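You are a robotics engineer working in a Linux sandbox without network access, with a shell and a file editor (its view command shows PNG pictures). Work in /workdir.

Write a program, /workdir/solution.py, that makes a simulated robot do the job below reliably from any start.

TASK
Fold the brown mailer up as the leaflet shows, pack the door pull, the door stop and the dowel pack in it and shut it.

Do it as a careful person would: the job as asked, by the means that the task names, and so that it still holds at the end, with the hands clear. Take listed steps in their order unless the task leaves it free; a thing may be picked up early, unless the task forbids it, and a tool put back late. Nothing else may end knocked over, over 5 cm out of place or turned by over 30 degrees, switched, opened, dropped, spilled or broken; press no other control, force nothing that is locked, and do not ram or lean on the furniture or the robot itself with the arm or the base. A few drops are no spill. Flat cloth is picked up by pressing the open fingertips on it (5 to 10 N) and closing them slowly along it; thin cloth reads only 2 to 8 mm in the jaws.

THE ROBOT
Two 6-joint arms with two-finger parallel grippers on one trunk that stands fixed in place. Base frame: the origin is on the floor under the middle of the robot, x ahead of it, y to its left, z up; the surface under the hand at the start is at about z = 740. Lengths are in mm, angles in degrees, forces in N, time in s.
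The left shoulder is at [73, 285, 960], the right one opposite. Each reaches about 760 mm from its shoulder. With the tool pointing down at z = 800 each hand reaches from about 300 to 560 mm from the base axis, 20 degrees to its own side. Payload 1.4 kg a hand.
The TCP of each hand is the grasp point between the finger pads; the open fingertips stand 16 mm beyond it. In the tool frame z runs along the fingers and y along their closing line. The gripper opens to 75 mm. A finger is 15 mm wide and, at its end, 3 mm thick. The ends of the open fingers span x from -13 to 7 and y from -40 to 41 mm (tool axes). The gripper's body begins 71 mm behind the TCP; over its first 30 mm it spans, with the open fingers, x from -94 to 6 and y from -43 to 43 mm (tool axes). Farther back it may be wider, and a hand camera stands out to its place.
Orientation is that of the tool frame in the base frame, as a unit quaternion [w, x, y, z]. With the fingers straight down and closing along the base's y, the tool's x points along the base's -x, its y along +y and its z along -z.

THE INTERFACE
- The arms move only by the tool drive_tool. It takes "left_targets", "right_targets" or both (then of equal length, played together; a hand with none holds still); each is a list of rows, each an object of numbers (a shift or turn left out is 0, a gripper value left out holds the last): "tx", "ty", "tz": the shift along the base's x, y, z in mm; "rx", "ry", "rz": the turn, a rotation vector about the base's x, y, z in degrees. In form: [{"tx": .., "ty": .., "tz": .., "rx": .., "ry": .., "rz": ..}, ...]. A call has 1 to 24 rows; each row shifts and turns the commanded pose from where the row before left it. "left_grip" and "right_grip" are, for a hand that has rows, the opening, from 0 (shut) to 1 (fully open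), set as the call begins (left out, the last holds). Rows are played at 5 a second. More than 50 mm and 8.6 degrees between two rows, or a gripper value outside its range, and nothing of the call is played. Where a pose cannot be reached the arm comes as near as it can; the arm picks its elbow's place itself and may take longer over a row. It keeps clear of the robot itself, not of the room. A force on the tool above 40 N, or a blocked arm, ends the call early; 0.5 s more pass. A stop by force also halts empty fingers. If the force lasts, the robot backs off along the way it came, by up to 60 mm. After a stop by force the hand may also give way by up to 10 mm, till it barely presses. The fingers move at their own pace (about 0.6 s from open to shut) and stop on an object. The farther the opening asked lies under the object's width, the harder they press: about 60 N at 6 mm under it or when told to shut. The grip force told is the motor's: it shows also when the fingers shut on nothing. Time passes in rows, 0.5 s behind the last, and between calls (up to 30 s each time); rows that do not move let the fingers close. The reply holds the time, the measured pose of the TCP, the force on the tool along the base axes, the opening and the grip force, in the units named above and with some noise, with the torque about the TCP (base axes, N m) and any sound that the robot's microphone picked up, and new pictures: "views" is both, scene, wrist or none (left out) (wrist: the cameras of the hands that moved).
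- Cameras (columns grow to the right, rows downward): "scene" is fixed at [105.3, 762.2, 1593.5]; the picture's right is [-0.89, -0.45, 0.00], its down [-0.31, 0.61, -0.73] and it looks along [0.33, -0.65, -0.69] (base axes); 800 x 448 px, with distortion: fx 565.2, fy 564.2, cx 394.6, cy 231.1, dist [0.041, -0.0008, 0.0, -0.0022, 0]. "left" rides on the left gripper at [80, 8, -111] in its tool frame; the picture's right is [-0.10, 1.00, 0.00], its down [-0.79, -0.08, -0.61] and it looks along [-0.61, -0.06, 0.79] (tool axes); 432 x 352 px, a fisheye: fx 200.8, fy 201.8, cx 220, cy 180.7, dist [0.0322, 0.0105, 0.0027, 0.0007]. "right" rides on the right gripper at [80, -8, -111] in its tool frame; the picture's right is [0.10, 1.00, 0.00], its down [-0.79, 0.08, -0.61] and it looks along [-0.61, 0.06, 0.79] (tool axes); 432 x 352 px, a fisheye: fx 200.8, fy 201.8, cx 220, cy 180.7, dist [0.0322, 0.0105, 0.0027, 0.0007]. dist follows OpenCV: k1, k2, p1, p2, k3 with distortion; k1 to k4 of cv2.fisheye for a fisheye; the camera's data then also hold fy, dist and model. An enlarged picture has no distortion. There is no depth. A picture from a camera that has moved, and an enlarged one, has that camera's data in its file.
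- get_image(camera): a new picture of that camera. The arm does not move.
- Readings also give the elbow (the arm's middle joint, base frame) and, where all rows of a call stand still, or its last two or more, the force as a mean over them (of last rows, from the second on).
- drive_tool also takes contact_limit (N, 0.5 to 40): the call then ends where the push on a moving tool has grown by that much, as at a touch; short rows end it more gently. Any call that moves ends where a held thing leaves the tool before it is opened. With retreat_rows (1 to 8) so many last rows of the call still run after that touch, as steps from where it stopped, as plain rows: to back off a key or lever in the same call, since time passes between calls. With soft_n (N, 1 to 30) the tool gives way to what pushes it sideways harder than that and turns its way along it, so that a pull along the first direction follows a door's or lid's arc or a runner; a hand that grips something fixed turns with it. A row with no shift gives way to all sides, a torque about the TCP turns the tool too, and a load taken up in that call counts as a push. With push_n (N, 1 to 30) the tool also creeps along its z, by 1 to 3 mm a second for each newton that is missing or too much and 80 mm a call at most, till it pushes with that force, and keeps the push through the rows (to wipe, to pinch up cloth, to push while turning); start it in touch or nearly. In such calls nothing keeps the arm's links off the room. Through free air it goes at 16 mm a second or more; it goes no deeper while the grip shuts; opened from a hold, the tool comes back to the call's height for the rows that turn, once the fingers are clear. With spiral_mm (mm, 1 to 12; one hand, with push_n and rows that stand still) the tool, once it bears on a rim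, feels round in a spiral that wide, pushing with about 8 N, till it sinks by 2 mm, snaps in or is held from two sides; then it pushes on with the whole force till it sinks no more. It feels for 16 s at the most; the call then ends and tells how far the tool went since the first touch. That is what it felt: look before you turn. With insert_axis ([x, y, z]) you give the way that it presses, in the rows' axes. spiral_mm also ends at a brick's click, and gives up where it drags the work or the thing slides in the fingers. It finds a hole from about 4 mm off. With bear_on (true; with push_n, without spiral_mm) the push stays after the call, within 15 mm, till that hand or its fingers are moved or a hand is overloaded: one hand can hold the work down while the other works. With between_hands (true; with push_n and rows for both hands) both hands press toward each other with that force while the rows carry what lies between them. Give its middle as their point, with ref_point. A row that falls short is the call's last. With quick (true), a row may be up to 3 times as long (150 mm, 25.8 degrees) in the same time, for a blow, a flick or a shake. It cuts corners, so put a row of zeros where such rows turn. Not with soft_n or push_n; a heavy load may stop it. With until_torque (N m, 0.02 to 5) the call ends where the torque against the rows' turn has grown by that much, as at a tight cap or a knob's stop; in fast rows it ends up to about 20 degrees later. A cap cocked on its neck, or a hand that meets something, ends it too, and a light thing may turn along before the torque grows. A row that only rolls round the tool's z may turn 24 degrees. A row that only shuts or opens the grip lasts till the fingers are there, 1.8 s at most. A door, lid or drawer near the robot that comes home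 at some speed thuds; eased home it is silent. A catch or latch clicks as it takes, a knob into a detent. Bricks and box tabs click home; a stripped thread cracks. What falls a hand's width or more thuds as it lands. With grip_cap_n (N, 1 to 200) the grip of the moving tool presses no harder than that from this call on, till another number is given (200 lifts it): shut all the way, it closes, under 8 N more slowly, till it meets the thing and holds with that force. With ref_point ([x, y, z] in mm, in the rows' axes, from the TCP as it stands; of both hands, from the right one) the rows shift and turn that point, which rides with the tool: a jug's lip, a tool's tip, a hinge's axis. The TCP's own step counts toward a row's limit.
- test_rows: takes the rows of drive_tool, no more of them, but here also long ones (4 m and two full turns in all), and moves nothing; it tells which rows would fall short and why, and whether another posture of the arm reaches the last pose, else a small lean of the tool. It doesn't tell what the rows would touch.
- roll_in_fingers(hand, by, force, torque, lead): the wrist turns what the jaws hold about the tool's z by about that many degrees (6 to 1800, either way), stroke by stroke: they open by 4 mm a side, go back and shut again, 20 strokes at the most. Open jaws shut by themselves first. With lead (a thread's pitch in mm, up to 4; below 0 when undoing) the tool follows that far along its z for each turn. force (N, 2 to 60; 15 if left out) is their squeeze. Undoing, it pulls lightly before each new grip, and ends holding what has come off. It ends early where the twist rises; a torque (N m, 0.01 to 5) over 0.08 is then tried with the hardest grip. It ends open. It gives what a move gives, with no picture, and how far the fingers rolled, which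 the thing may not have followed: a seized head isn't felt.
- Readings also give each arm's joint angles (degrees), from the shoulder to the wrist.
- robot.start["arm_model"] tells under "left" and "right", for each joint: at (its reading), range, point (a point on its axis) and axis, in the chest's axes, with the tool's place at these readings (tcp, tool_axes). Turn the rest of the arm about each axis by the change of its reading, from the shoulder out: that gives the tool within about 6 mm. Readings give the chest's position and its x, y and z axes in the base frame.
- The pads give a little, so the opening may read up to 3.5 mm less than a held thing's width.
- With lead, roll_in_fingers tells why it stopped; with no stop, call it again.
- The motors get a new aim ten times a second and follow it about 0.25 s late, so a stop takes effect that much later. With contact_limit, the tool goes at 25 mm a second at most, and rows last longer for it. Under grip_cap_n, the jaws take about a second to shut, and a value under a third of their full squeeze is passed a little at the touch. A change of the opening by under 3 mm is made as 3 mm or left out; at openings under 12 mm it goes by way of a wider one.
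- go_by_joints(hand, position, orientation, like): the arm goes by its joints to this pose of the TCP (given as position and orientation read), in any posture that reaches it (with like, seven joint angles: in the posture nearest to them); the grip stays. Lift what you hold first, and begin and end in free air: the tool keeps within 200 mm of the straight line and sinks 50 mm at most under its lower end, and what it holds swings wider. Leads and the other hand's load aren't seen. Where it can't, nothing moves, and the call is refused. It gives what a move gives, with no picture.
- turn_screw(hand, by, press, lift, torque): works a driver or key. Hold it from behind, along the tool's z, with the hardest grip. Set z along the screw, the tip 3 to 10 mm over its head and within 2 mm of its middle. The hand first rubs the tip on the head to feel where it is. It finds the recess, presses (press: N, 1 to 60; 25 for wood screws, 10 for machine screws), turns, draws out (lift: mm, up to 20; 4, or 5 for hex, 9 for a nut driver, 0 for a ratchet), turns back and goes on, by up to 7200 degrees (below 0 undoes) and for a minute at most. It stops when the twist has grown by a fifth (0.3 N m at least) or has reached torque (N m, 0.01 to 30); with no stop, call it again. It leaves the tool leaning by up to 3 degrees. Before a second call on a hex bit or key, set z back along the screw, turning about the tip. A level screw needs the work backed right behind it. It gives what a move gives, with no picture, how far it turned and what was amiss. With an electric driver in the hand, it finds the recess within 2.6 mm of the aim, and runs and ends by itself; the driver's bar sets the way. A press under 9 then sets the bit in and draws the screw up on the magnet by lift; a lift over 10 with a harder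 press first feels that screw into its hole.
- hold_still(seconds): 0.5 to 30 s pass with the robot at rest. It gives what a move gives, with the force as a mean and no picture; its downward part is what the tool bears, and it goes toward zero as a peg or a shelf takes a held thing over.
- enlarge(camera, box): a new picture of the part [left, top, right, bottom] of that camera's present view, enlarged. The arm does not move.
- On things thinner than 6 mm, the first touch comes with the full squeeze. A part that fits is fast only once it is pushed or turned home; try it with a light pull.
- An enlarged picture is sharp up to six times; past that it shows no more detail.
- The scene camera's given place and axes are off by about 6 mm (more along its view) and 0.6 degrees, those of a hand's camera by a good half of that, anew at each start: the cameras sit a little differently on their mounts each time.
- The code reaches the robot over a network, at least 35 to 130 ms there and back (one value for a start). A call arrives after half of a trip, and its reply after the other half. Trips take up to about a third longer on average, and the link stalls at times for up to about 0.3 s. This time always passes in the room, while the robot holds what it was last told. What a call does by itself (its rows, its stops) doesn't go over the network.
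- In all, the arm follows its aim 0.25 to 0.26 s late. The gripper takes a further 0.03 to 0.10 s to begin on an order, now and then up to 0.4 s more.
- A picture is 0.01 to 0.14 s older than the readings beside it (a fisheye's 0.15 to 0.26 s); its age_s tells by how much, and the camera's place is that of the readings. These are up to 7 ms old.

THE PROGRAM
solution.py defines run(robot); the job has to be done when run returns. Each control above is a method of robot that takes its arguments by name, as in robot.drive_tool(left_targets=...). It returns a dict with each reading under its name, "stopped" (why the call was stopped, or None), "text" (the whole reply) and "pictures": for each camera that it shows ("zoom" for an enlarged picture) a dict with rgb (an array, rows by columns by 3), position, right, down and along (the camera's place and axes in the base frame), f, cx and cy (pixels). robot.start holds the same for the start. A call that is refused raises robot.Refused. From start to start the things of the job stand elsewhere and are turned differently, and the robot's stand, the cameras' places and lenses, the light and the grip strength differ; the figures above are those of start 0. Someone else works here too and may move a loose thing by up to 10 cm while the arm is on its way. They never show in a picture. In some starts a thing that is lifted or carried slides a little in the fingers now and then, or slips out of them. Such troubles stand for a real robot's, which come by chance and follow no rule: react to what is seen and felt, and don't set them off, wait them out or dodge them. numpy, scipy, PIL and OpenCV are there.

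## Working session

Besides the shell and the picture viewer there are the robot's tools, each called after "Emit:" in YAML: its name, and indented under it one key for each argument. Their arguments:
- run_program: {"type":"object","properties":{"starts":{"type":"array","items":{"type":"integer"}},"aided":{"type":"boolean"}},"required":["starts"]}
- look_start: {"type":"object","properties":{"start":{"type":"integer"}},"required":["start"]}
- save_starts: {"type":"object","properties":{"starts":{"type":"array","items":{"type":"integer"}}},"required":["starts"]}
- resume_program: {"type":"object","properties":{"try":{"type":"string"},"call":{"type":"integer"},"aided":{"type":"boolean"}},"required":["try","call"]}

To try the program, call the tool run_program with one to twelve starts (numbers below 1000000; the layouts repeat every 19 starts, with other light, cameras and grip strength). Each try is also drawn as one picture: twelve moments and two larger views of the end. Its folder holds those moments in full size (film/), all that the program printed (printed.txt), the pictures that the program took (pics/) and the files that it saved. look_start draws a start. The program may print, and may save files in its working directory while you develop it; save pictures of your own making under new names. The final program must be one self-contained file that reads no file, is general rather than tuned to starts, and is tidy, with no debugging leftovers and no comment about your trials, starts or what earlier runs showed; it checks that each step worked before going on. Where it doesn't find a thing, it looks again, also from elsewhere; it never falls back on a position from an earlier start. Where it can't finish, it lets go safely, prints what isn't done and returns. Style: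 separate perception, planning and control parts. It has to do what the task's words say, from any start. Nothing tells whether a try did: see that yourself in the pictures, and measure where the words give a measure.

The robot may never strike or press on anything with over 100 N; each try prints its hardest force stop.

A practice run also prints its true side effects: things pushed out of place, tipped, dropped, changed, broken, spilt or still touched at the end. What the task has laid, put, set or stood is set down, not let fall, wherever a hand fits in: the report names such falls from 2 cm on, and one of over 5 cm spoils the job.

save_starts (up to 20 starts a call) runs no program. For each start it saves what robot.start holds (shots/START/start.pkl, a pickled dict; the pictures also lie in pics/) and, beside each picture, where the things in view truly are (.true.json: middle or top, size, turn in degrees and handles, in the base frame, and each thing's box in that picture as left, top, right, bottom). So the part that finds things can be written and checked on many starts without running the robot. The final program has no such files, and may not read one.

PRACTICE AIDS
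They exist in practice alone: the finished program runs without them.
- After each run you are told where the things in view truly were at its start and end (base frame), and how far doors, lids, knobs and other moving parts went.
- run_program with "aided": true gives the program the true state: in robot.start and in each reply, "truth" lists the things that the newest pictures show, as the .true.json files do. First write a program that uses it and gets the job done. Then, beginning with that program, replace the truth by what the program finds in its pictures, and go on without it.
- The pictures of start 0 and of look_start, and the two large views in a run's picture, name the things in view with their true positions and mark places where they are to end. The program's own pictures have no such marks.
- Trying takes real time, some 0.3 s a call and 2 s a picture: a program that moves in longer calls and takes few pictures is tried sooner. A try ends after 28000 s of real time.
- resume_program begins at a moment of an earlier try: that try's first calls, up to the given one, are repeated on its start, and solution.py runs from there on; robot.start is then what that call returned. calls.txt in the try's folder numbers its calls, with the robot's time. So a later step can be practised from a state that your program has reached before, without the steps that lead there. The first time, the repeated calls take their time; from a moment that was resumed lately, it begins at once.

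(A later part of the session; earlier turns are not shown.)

View /workdir/tmp/m.png

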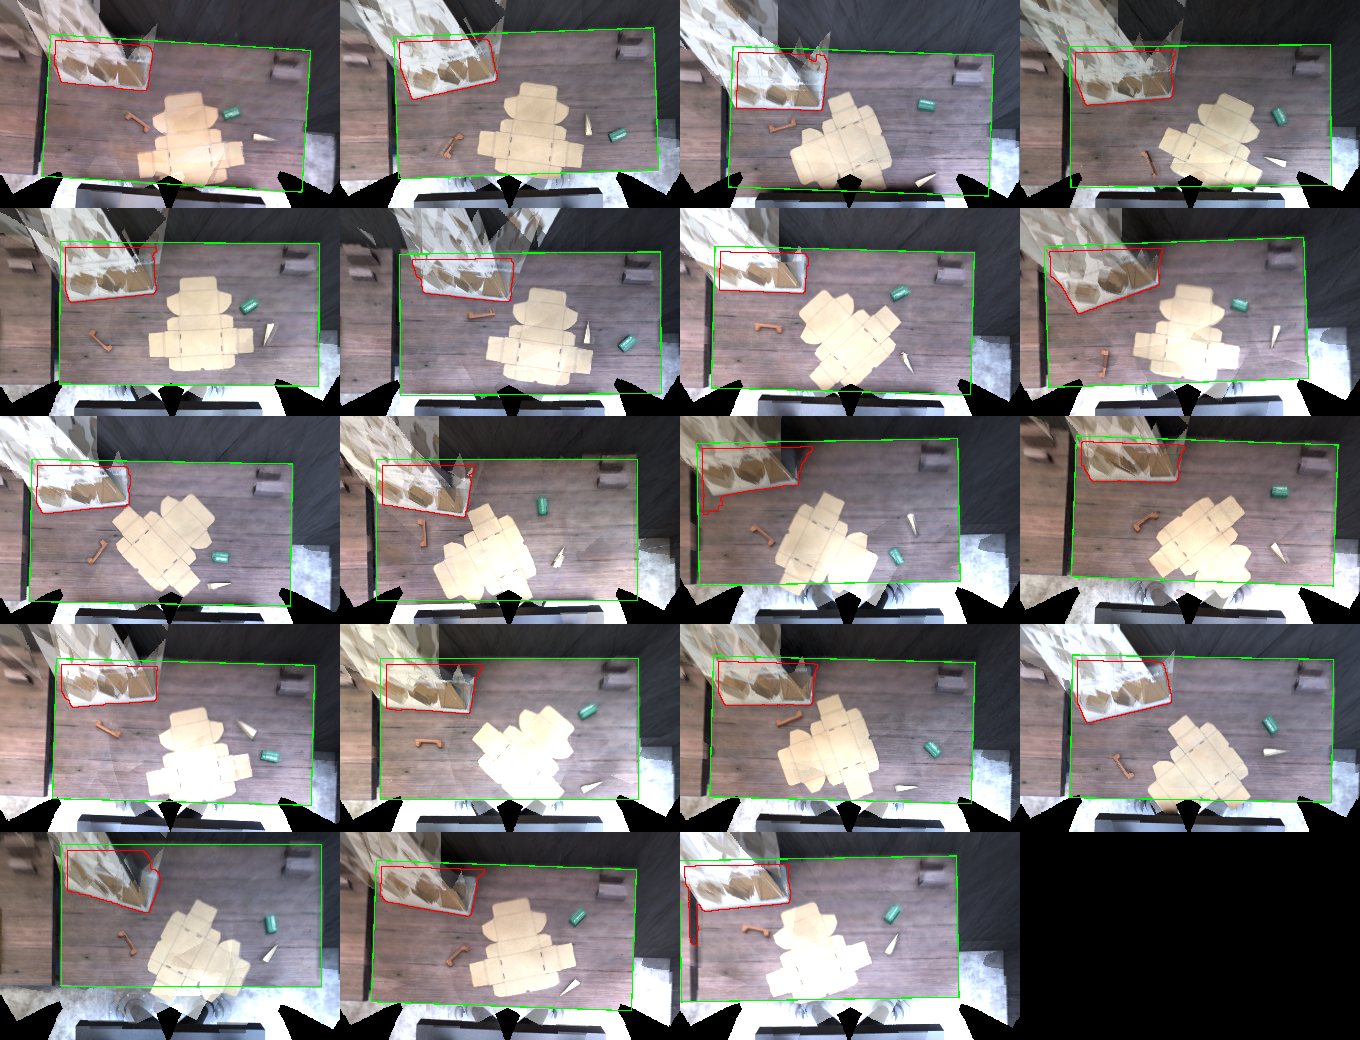

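```bash
cd /workdir; ls; wc -l f/*.py *.py
```

```text
a1.py
a2.py
a3.py
a4.py
a5.py
a6.py
b.sh
base.py
blk.py
build.py
check.py
core.py
ctl.py
d.sh
d2.sh
dev.py
devx.py
dry.py
e1.py
e10.py
e11.py
e2.py
e3.py
e4.py
e5.py
e6.py
e7.py
e8.py
e9.py
f
g1.py
g10.py
g11.py
g12.py
g13.py
g14.py
g15.py
g16.py
g17.py
g18.py
g19.py
g2.py
g20.py
g21.py
g22.py
g23.py
g24.py
g25.py
g26.py
g27.py
g28.py
g29.py
g3.py
g30.py
g31.py
g32.py
g33.py
g34.py
g35.py
g36.py
g37.py
g38.py
g4.py
g40.py
g41.py
g42.py
g5.py
g6.py
g7.py
g8.py
g9.py
geo.py
kin.py
lag.py
mkset.py
model.py
mont.py
motion.py
motion_new.py
opt.py
opt2.py
pics
pv.py
runs
s17.py
shots
sight.py
solution.py
start0
steps.py
sv.py
t1.py
t2.py
tape.py
tfit.py
tmap.py
tmp
tp.py
tv.py
tv2.py
v.sh
v1.py
vis.py
x1.py
x10.py
x11.py
x12.py
x2.py
x3.py
x4.py
x5.py
x6.py
x7.py
x8.py
x9.py
y1.py
y2.py
y3.py
y4.py
y5.py
y6.py
y7.py
y8.py
y9.py
z1.py
z2.py
   134 f/geometry.py
   202 f/models.py
   481 f/perception.py
    17 a1.py
    32 a2.py
    41 a3.py
    12 a4.py
    61 a5.py
    59 a6.py
   101 base.py
    12 blk.py
     7 build.py
   104 check.py
   224 core.py
    93 ctl.py
    58 dev.py
    29 devx.py
    21 dry.py
    26 e1.py
    32 e10.py
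    31 e11.py
    19 e2.py
    17 e3.py
    11 e4.py
    24 e5.py
    21 e6.py
    19 e7.py
    25 e8.py
    18 e9.py
    13 g1.py
    11 g10.py
    13 g11.py
    18 g12.py
    11 g13.py
    13 g14.py
    18 g15.py
    16 g16.py
    10 g17.py
    12 g18.py
    24 g19.py
    19 g2.py
    14 g20.py
    15 g21.py
    11 g22.py
    18 g23.py
     8 g24.py
    15 g25.py
    10 g26.py
    16 g27.py
     9 g28.py
    18 g29.py
     8 g3.py
    10 g30.py
    18 g31.py
     9 g32.py
    13 g33.py
    19 g34.py
    17 g35.py
     4 g36.py
    19 g37.py
    21 g38.py
    13 g4.py
    28 g40.py
    21 g41.py
    12 g42.py
     8 g5.py
     9 g6.py
    10 g7.py
    19 g8.py
     8 g9.py
    33 geo.py
    33 kin.py
    33 lag.py
    24 mkset.py
    44 model.py
    14 mont.py
   284 motion.py
   250 motion_new.py
    51 opt.py
    38 opt2.py
     8 pv.py
     8 s17.py
   217 sight.py
   978 solution.py
    78 steps.py
    17 sv.py
    16 t1.py
    10 t2.py
    23 tape.py
    24 tfit.py
    30 tmap.py
     6 tp.py
    12 tv.py
    20 tv2.py
    10 v1.py
    42 vis.py
     5 x1.py
    32 x10.py
    26 x11.py
     6 x12.py
    16 x2.py
    17 x3.py
    24 x4.py
     5 x5.py
    34 x6.py
    29 x7.py
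    28 x8.py
    26 x9.py
    28 y1.py
    51 y2.py
    35 y3.py
    46 y4.py
    28 y5.py
    61 y6.py
    55 y7.py
    61 y8.py
    58 y9.py
    67 z1.py
    19 z2.py
  5569 total
```

```bash
cd /workdir; cat f/geometry.py f/models.py
```

```text
import copy
import heapq
from functools import cached_property
from itertools import product

import cv2
import numpy as np
from scipy.ndimage import binary_fill_holes, distance_transform_edt, gaussian_filter, label, map_coordinates
from scipy.optimize import least_squares
from scipy.spatial import cKDTree
from scipy.spatial.transform import Rotation, Slerp

TABLE = 740.0
FINGERTIP = 16.0
JAW = 75.0
U, V, UP = np.eye(3)


def unit(v):
    v = np.asarray(v, float)
    return v / np.linalg.norm(v)


def cos(a):
    return np.cos(np.radians(a))


def sin(a):
    return np.sin(np.radians(a))


def heading(v):
    return np.degrees(np.arctan2(v[1], v[0]))


def wrap(a, period=360):
    return (a + period / 2) % period - period / 2


def turn(axis, angle):
    """Rotation matrix for an angle about a unit axis."""
    x, y, z = axis
    c, s = cos(angle), sin(angle)
    k = 1 - c
    return np.array([[c + x * x * k, x * y * k - z * s, x * z * k + y * s],
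                     [y * x * k + z * s, c + y * y * k, y * z * k - x * s],
                     [z * x * k - y * s, z * y * k + x * s, c + z * z * k]])


def from_rotvec(v):
    return Rotation.from_rotvec(np.radians(v)).as_matrix()


def to_rotvec(rot):
    return np.degrees(Rotation.from_matrix(rot).as_rotvec())


def from_quat(q):
    return Rotation.from_quat([q[1], q[2], q[3], q[0]]).as_matrix()


def axes(fingers, camera):
    """Tool orientation from the way the fingers point and the side on which the camera sits."""
    z = unit(fingers)
    x = unit(np.asarray(camera, float) - z * (np.asarray(camera, float) @ z))
    return np.column_stack([x, np.cross(z, x), z])


def slope(azimuth, dip):
    """Direction toward an azimuth and down by an angle."""
    return np.array([cos(azimuth) * cos(dip), sin(azimuth) * cos(dip), -sin(dip)])


def leaning(azimuth, tilt=0, roll=0):
    """Tool orientation with the fingers tilted from straight down toward an azimuth."""
    return turn(UP, azimuth) @ turn((0, 1, 0), -tilt) @ np.diag([-1.0, 1, -1]) @ turn(UP, roll)


class Chain:
    """Kinematics of one arm."""
    JOINTS = [0, 1, 3, 4, 5, 6]
    STRETCHED = np.array([[180], [180], [158], [180], [180], [180]])

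    def __init__(self, model, chest=(0, 0, 960.0)):
        self.at = np.array(model['at'])[self.JOINTS]
        self.range = np.minimum(np.array(model['range'])[self.JOINTS], self.STRETCHED)
        self.points = np.array(model['point'])[self.JOINTS] + chest
        self.axes = np.array([unit(model['axis'][j]) for j in self.JOINTS])
        self.tcp = np.array(model['tcp']) + chest
        self.rot = Rotation.from_matrix(np.array(model['tool_axes']).T).as_matrix()

    def corrected(self, errors):
        """This chain with offsets in its six joints and a tilt of its mount."""
        chain, tilt, foot = copy.copy(self), from_rotvec(errors[6:9]), self.points[0]
        chain.at = self.at - errors[:6]
        chain.points, chain.tcp = foot + (self.points - foot) @ tilt.T, foot + tilt @ (self.tcp - foot)
        chain.axes, chain.rot = self.axes @ tilt.T, tilt @ self.rot
        return chain

    def links(self, q):
        """TCP, tool axes, and a point and the direction of each joint axis."""
        rot, shift, points, directions = np.eye(3), np.zeros(3), [], []
        for point, axis, angle in zip(self.points, self.axes, q - self.at):
            points.append(rot @ point + shift)
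            directions.append(rot @ axis)
            step = turn(axis, angle)
            shift = shift + rot @ (point - step @ point)
            rot = rot @ step
        return rot @ self.tcp + shift, rot @ self.rot, np.array(points), np.array(directions)

    def pose(self, q):
        return self.links(q)[:2]

    def solve(self, tcp, rot, q, steps=60):
        """Joint angles for a pose, sought from q, and by how much they miss it."""
        low, high = self.range.T
        best, damping = None, 100.0
        for _ in range(steps):
            p, r, points, directions = self.links(q)
            error = np.r_[tcp - p, 200 * np.radians(to_rotvec(rot @ r.T))]
            miss = np.linalg.norm(error)
            if best is None or miss < best[1]:
                best = q, miss, error, np.c_[np.cross(directions, p - points), 200 * directions].T
                damping = max(100.0, damping / 3)
            else:
                damping *= 6
            q, miss, error, jac = best
            if miss < 0.05 or damping > 1e7:
                break
            push = jac.T @ error
            jac = jac * ~(((q <= low) & (push < 0)) | ((q >= high) & (push > 0)))
            step = np.degrees(jac.T @ np.linalg.solve(jac @ jac.T + damping * np.eye(6), error))
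            q = np.clip(q + step * 25 / max(25, np.abs(step).max()), low, high)
        return best[:2]
from geometry import *


def mailer_panels():
    """Outline, hinge and parent of each panel, in the plane of the flat blank: u across, v toward the lid."""
    panels = {}

    def add(name, parent, pivot, axis, outline):
        panels[name] = dict(parent=parent, pivot=np.array([*pivot, 0.0]), axis=np.array([*axis, 0.0]),
                            outline=np.array(outline, float))

    def both(half):
        return half + [(-u, v) for u, v in half[::-1]]

    add('base', None, (0, 64), (-1, 0), both([(108.3, -64), (108.3, 64)]))
    add('front', 'base', (0, -64), (-1, 0),
        both([(0.1, -126), (6, -127.5), (10, -132), (11, -136.5), (105.3, -136.5), (105.3, -64)]))
    add('back', 'base', (0, 64), (1, 0), both([(105.3, 64), (105.3, 137)]))
    add('lid', 'back', (0, 137), (1, 0), both([(97.3, 137), (97.3, 261.4)]))
    add('tuck', 'lid', (0, 261.4), (1, 0),
        both([(93, 261.4), (93, 306), (91.3, 314.4), (86.6, 321.6), (79.4, 326.3), (71, 328)]))
    flaps = [
        ('front ear', 'front', 105,
         [(105, -135), (140, -132.5), (165, -119.3), (165, -71), (161, -67.3), (105, -67.3)]),
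        ('back ear', 'back', 105, [(105, 67.3), (161, 67.3), (165, 71), (165, 119.3), (140, 132.5), (105, 135)]),
        ('outer', 'base', 108.3, [(108.3, -65.2), (181.3, -65.2), (181.3, 65.2), (108.3, 65.2)]),
        ('top', 'outer', 181.3, [(181.3, -61.3), (188.1, -61.2), (188.1, 61.2), (181.3, 61.3)]),
        ('inner', 'top', 188.1, [(188.1, -61.2), (259.7, -58.2), (259.7, 58.2), (188.1, 61.2)]),
        ('wing', 'lid', 97.1, [(97.1, 139), (107, 140), (118, 144), (129, 151), (141, 162), (152, 175.5),
                               (162, 191), (162, 231), (97.1, 254)])]
    for side, s in (('right', 1), ('left', -1)):
        for name, parent, u, outline in flaps:
            parent = parent if parent in panels else f'{side} {parent}'
            add(f'{side} {name}', parent, (s * u, 0), (0, -s), [(s * a, b) for a, b in outline][::s])
    return panels


def inside(outline, points):
    """Which points lie in a polygon."""
    x, y = points[..., 0, None], points[..., 1, None]
    a, b = outline, np.roll(outline, -1, 0)
    lean = (b[:, 0] - a[:, 0]) / (b[:, 1] - a[:, 1] + 1e-12)
    return (((a[:, 1] > y) != (b[:, 1] > y)) & (x < a[:, 0] + lean * (y - a[:, 1]))).sum(-1) % 2 == 1


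def fill(outline, step):
    """Points that cover a polygon and its rim."""
    low, high = outline.min(0), outline.max(0)
    grid = np.stack(np.meshgrid(*[np.arange(a + step / 2, b, step) for a, b in zip(low, high)]), -1).reshape(-1, 2)
    rim = [np.linspace(a, b, 1 + int(np.linalg.norm(b - a) / step), endpoint=False)
           for a, b in zip(outline, np.roll(outline, -1, 0))]
    points = np.vstack([grid[inside(outline, grid)], *rim])
    return np.c_[points, np.zeros(len(points))]


def rim_samples():
    """Points along the rim of every panel: the panel's number, the point and the way out of the panel."""
    samples = []
    for number, panel in enumerate(PANELS.values()):
        for a, b in zip(panel['outline'], np.roll(panel['outline'], -1, 0)):
            count = round(np.linalg.norm(b - a) / 6.5)
            samples += [(number, [*(a + (i + 0.5) / count * (b - a)), 0], unit([b[1] - a[1], a[0] - b[0], 0]))
                        for i in range(count)]
    return [np.array(column) for column in zip(*samples)]


def panel_raster():
    """The number of the panel at each square millimetre of the blank, or -1."""
    raster = np.full((2 * RASTER, 2 * RASTER), -1, np.int8)
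    for number, panel in enumerate(PANELS.values()):
        cv2.fillPoly(raster, [np.round(panel['outline'][:, ::-1] + RASTER).astype(np.int32)], number)
    return raster


def panel_at(points):
    i, j = np.moveaxis(np.clip(np.round(points[..., :2]) + RASTER, 0, 2 * RASTER - 1).astype(int), -1, 0)
    return PANEL_RASTER[i, j]


CARD = 3.0
RASTER = 340
PANELS = mailer_panels()
PANEL_RASTER = panel_raster()
SURFACES = [fill(panel['outline'], 9) for panel in PANELS.values()]
RIM_PANEL, RIM_POINT, RIM_OUT = rim_samples()
BLANK_RIM = (panel_at(RIM_POINT + 2 * RIM_OUT) < 0) & (panel_at(RIM_POINT + 5 * RIM_OUT) < 0)


class Placed:
    """Something that lies level, at a place and a yaw."""

    def __init__(self, x, y, yaw, floor=TABLE):
        self.x, self.y, self.yaw = x, y, yaw
        self.rot = turn(UP, yaw)
        self.origin = np.array([x, y, floor])

    def point(self, local):
        return self.origin + np.asarray(local, float) @ self.rot.T

    def local(self, point):
        return (np.asarray(point, float) - self.origin) @ self.rot


class Mailer(Placed):
    """Where the mailer lies and how far each crease is folded; the base's own angle tips it up at the front."""

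    def __init__(self, x, y, yaw, folds=None):
        super().__init__(x, y, yaw)
        self.folds = {**dict.fromkeys(PANELS, 0.0), **(folds or {})}

    def folded(self, folds):
        return Mailer(self.x, self.y, self.yaw, {**self.folds, **folds})

    def at(self, x, y, yaw):
        return Mailer(x, y, yaw, self.folds)

    def toward(self, goal, part):
        """The state that lies part of the way from this one to another."""
        folds = {name: angle + part * (goal.folds[name] - angle) for name, angle in self.folds.items()}
        x, y, _ = self.origin + part * (goal.origin - self.origin)
        return Mailer(x, y, self.yaw + part * wrap(goal.yaw - self.yaw), folds)

    def apart(self, other):
        """How far the rim of the base lies from that of another."""
        return np.linalg.norm(self.origin - other.origin) + 2 * abs(wrap(self.yaw - other.yaw))

    @cached_property
    def frames(self):
        """Rotation and shift that take each panel's mid-plane from the flat blank into the room."""
        frames = {}
        for name, panel in PANELS.items():
            rot, shift = frames.get(panel['parent'], (self.rot, self.origin + UP * CARD / 2))
            fold = turn(panel['axis'], self.folds[name])
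            frames[name] = rot @ fold, shift + rot @ (panel['pivot'] - fold @ panel['pivot'])
        return frames

    @cached_property
    def stacked(self):
        return [np.array(column) for column in zip(*self.frames.values())]

    def on(self, name, u, v, off=0.0):
        """Place of a point of the flat blank that rides with a panel, off its outer face, and the panel's axes."""
        rot, shift = self.frames[name]
        return rot @ [u, v, -off] + shift, rot

    def carried(self, numbers, points):
        """Places of points of the flat blank that ride with the panels of these numbers."""
        rots, shifts = self.stacked
        return np.einsum('nij,nj->ni', rots[numbers], points) + shifts[numbers]

    def faces(self):
        return [panel['outline'] @ rot.T[:2] + shift
                for panel, (rot, shift) in zip(PANELS.values(), self.frames.values())]

    def cloud(self):
        return np.vstack([surface @ rot.T + shift for surface, (rot, shift) in zip(SURFACES, self.frames.values())])

    def cast(self, eye, points):
        """Distance from an eye to the first panel on its way to each point, or infinity, and that panel's number."""
        rots, shifts = self.stacked
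        rays = (points - eye) / np.linalg.norm(points - eye, axis=1)[:, None]
        start, ways = np.einsum('pi,pij->pj', eye - shifts, rots)[:, None], rays @ rots
        distance = -start[..., 2] / (ways[..., 2] + 1e-9)
        hit = (panel_at(start + distance[..., None] * ways) == np.arange(len(rots))[:, None]) & (distance > 0)
        distance = np.where(hit, distance, np.inf)
        return distance.min(0), distance.argmin(0)


WARES = {
    'door pull': dict(profile=[(-65, 17), (-65, -17), (-45, -17), (-39, 4), (39, 4), (45, -17), (65, -17), (65, 17)],
                      thickness=16, grip=(0, 10.5), width=13, twist=0, squeeze=35, lies=(0, 1, 3)),
    'door stop': dict(profile=[(-55, 15), (-55, -15), (55, -15), (55, -12)],
                      thickness=17, grip=(-16, -4.8), width=21, twist=-7, squeeze=25, lies=(0, 1, 2)),
    'dowel pack': dict(profile=[(-40, 22.5), (-40, -22.5), (40, -22.5), (40, 22.5)],
                       thickness=16, grip=(0, 0), width=45, twist=0, squeeze=7, lies=(0, 1))}


class Ware(Placed):
    """A thing to be packed: a prism, rolled about its length by so many quarter turns."""

    def __init__(self, name, x, y, yaw, lie=0, floor=TABLE):
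        super().__init__(x, y, yaw, floor)
        kind, roll = WARES[name], turn(U, 90 * lie)
        self.name, self.lie, self.squeeze = name, lie, kind['squeeze']
        ends = np.array([[(u, v, s * kind['thickness'] / 2) for u, v in kind['profile']] for s in (-1, 1)]) @ roll.T
        self.corners = ends - UP * ends[..., 2].min()
        self.height = self.corners[..., 2].max()
        self.grip = roll @ [*kind['grip'], 0] * [1, 1, 0]
        self.width = kind['thickness'] if lie % 2 else kind['width']
        self.twist = kind['twist'] * cos(90 * lie)

    def at(self, x, y, yaw, floor=TABLE):
        return Ware(self.name, x, y, yaw, self.lie, floor)

    def faces(self):
        near, far = self.point(self.corners)
        return [near, far, *np.stack([near, np.roll(near, -1, 0), np.roll(far, -1, 0), far], 1)]

    def cloud(self):
        low, high = self.corners.min((0, 1)), self.corners.max((0, 1))
        footprint = np.array([low[:2], (high[0], low[1]), high[:2], (low[0], high[1])])
        return self.point(fill(footprint, 10) + UP * self.height)
```

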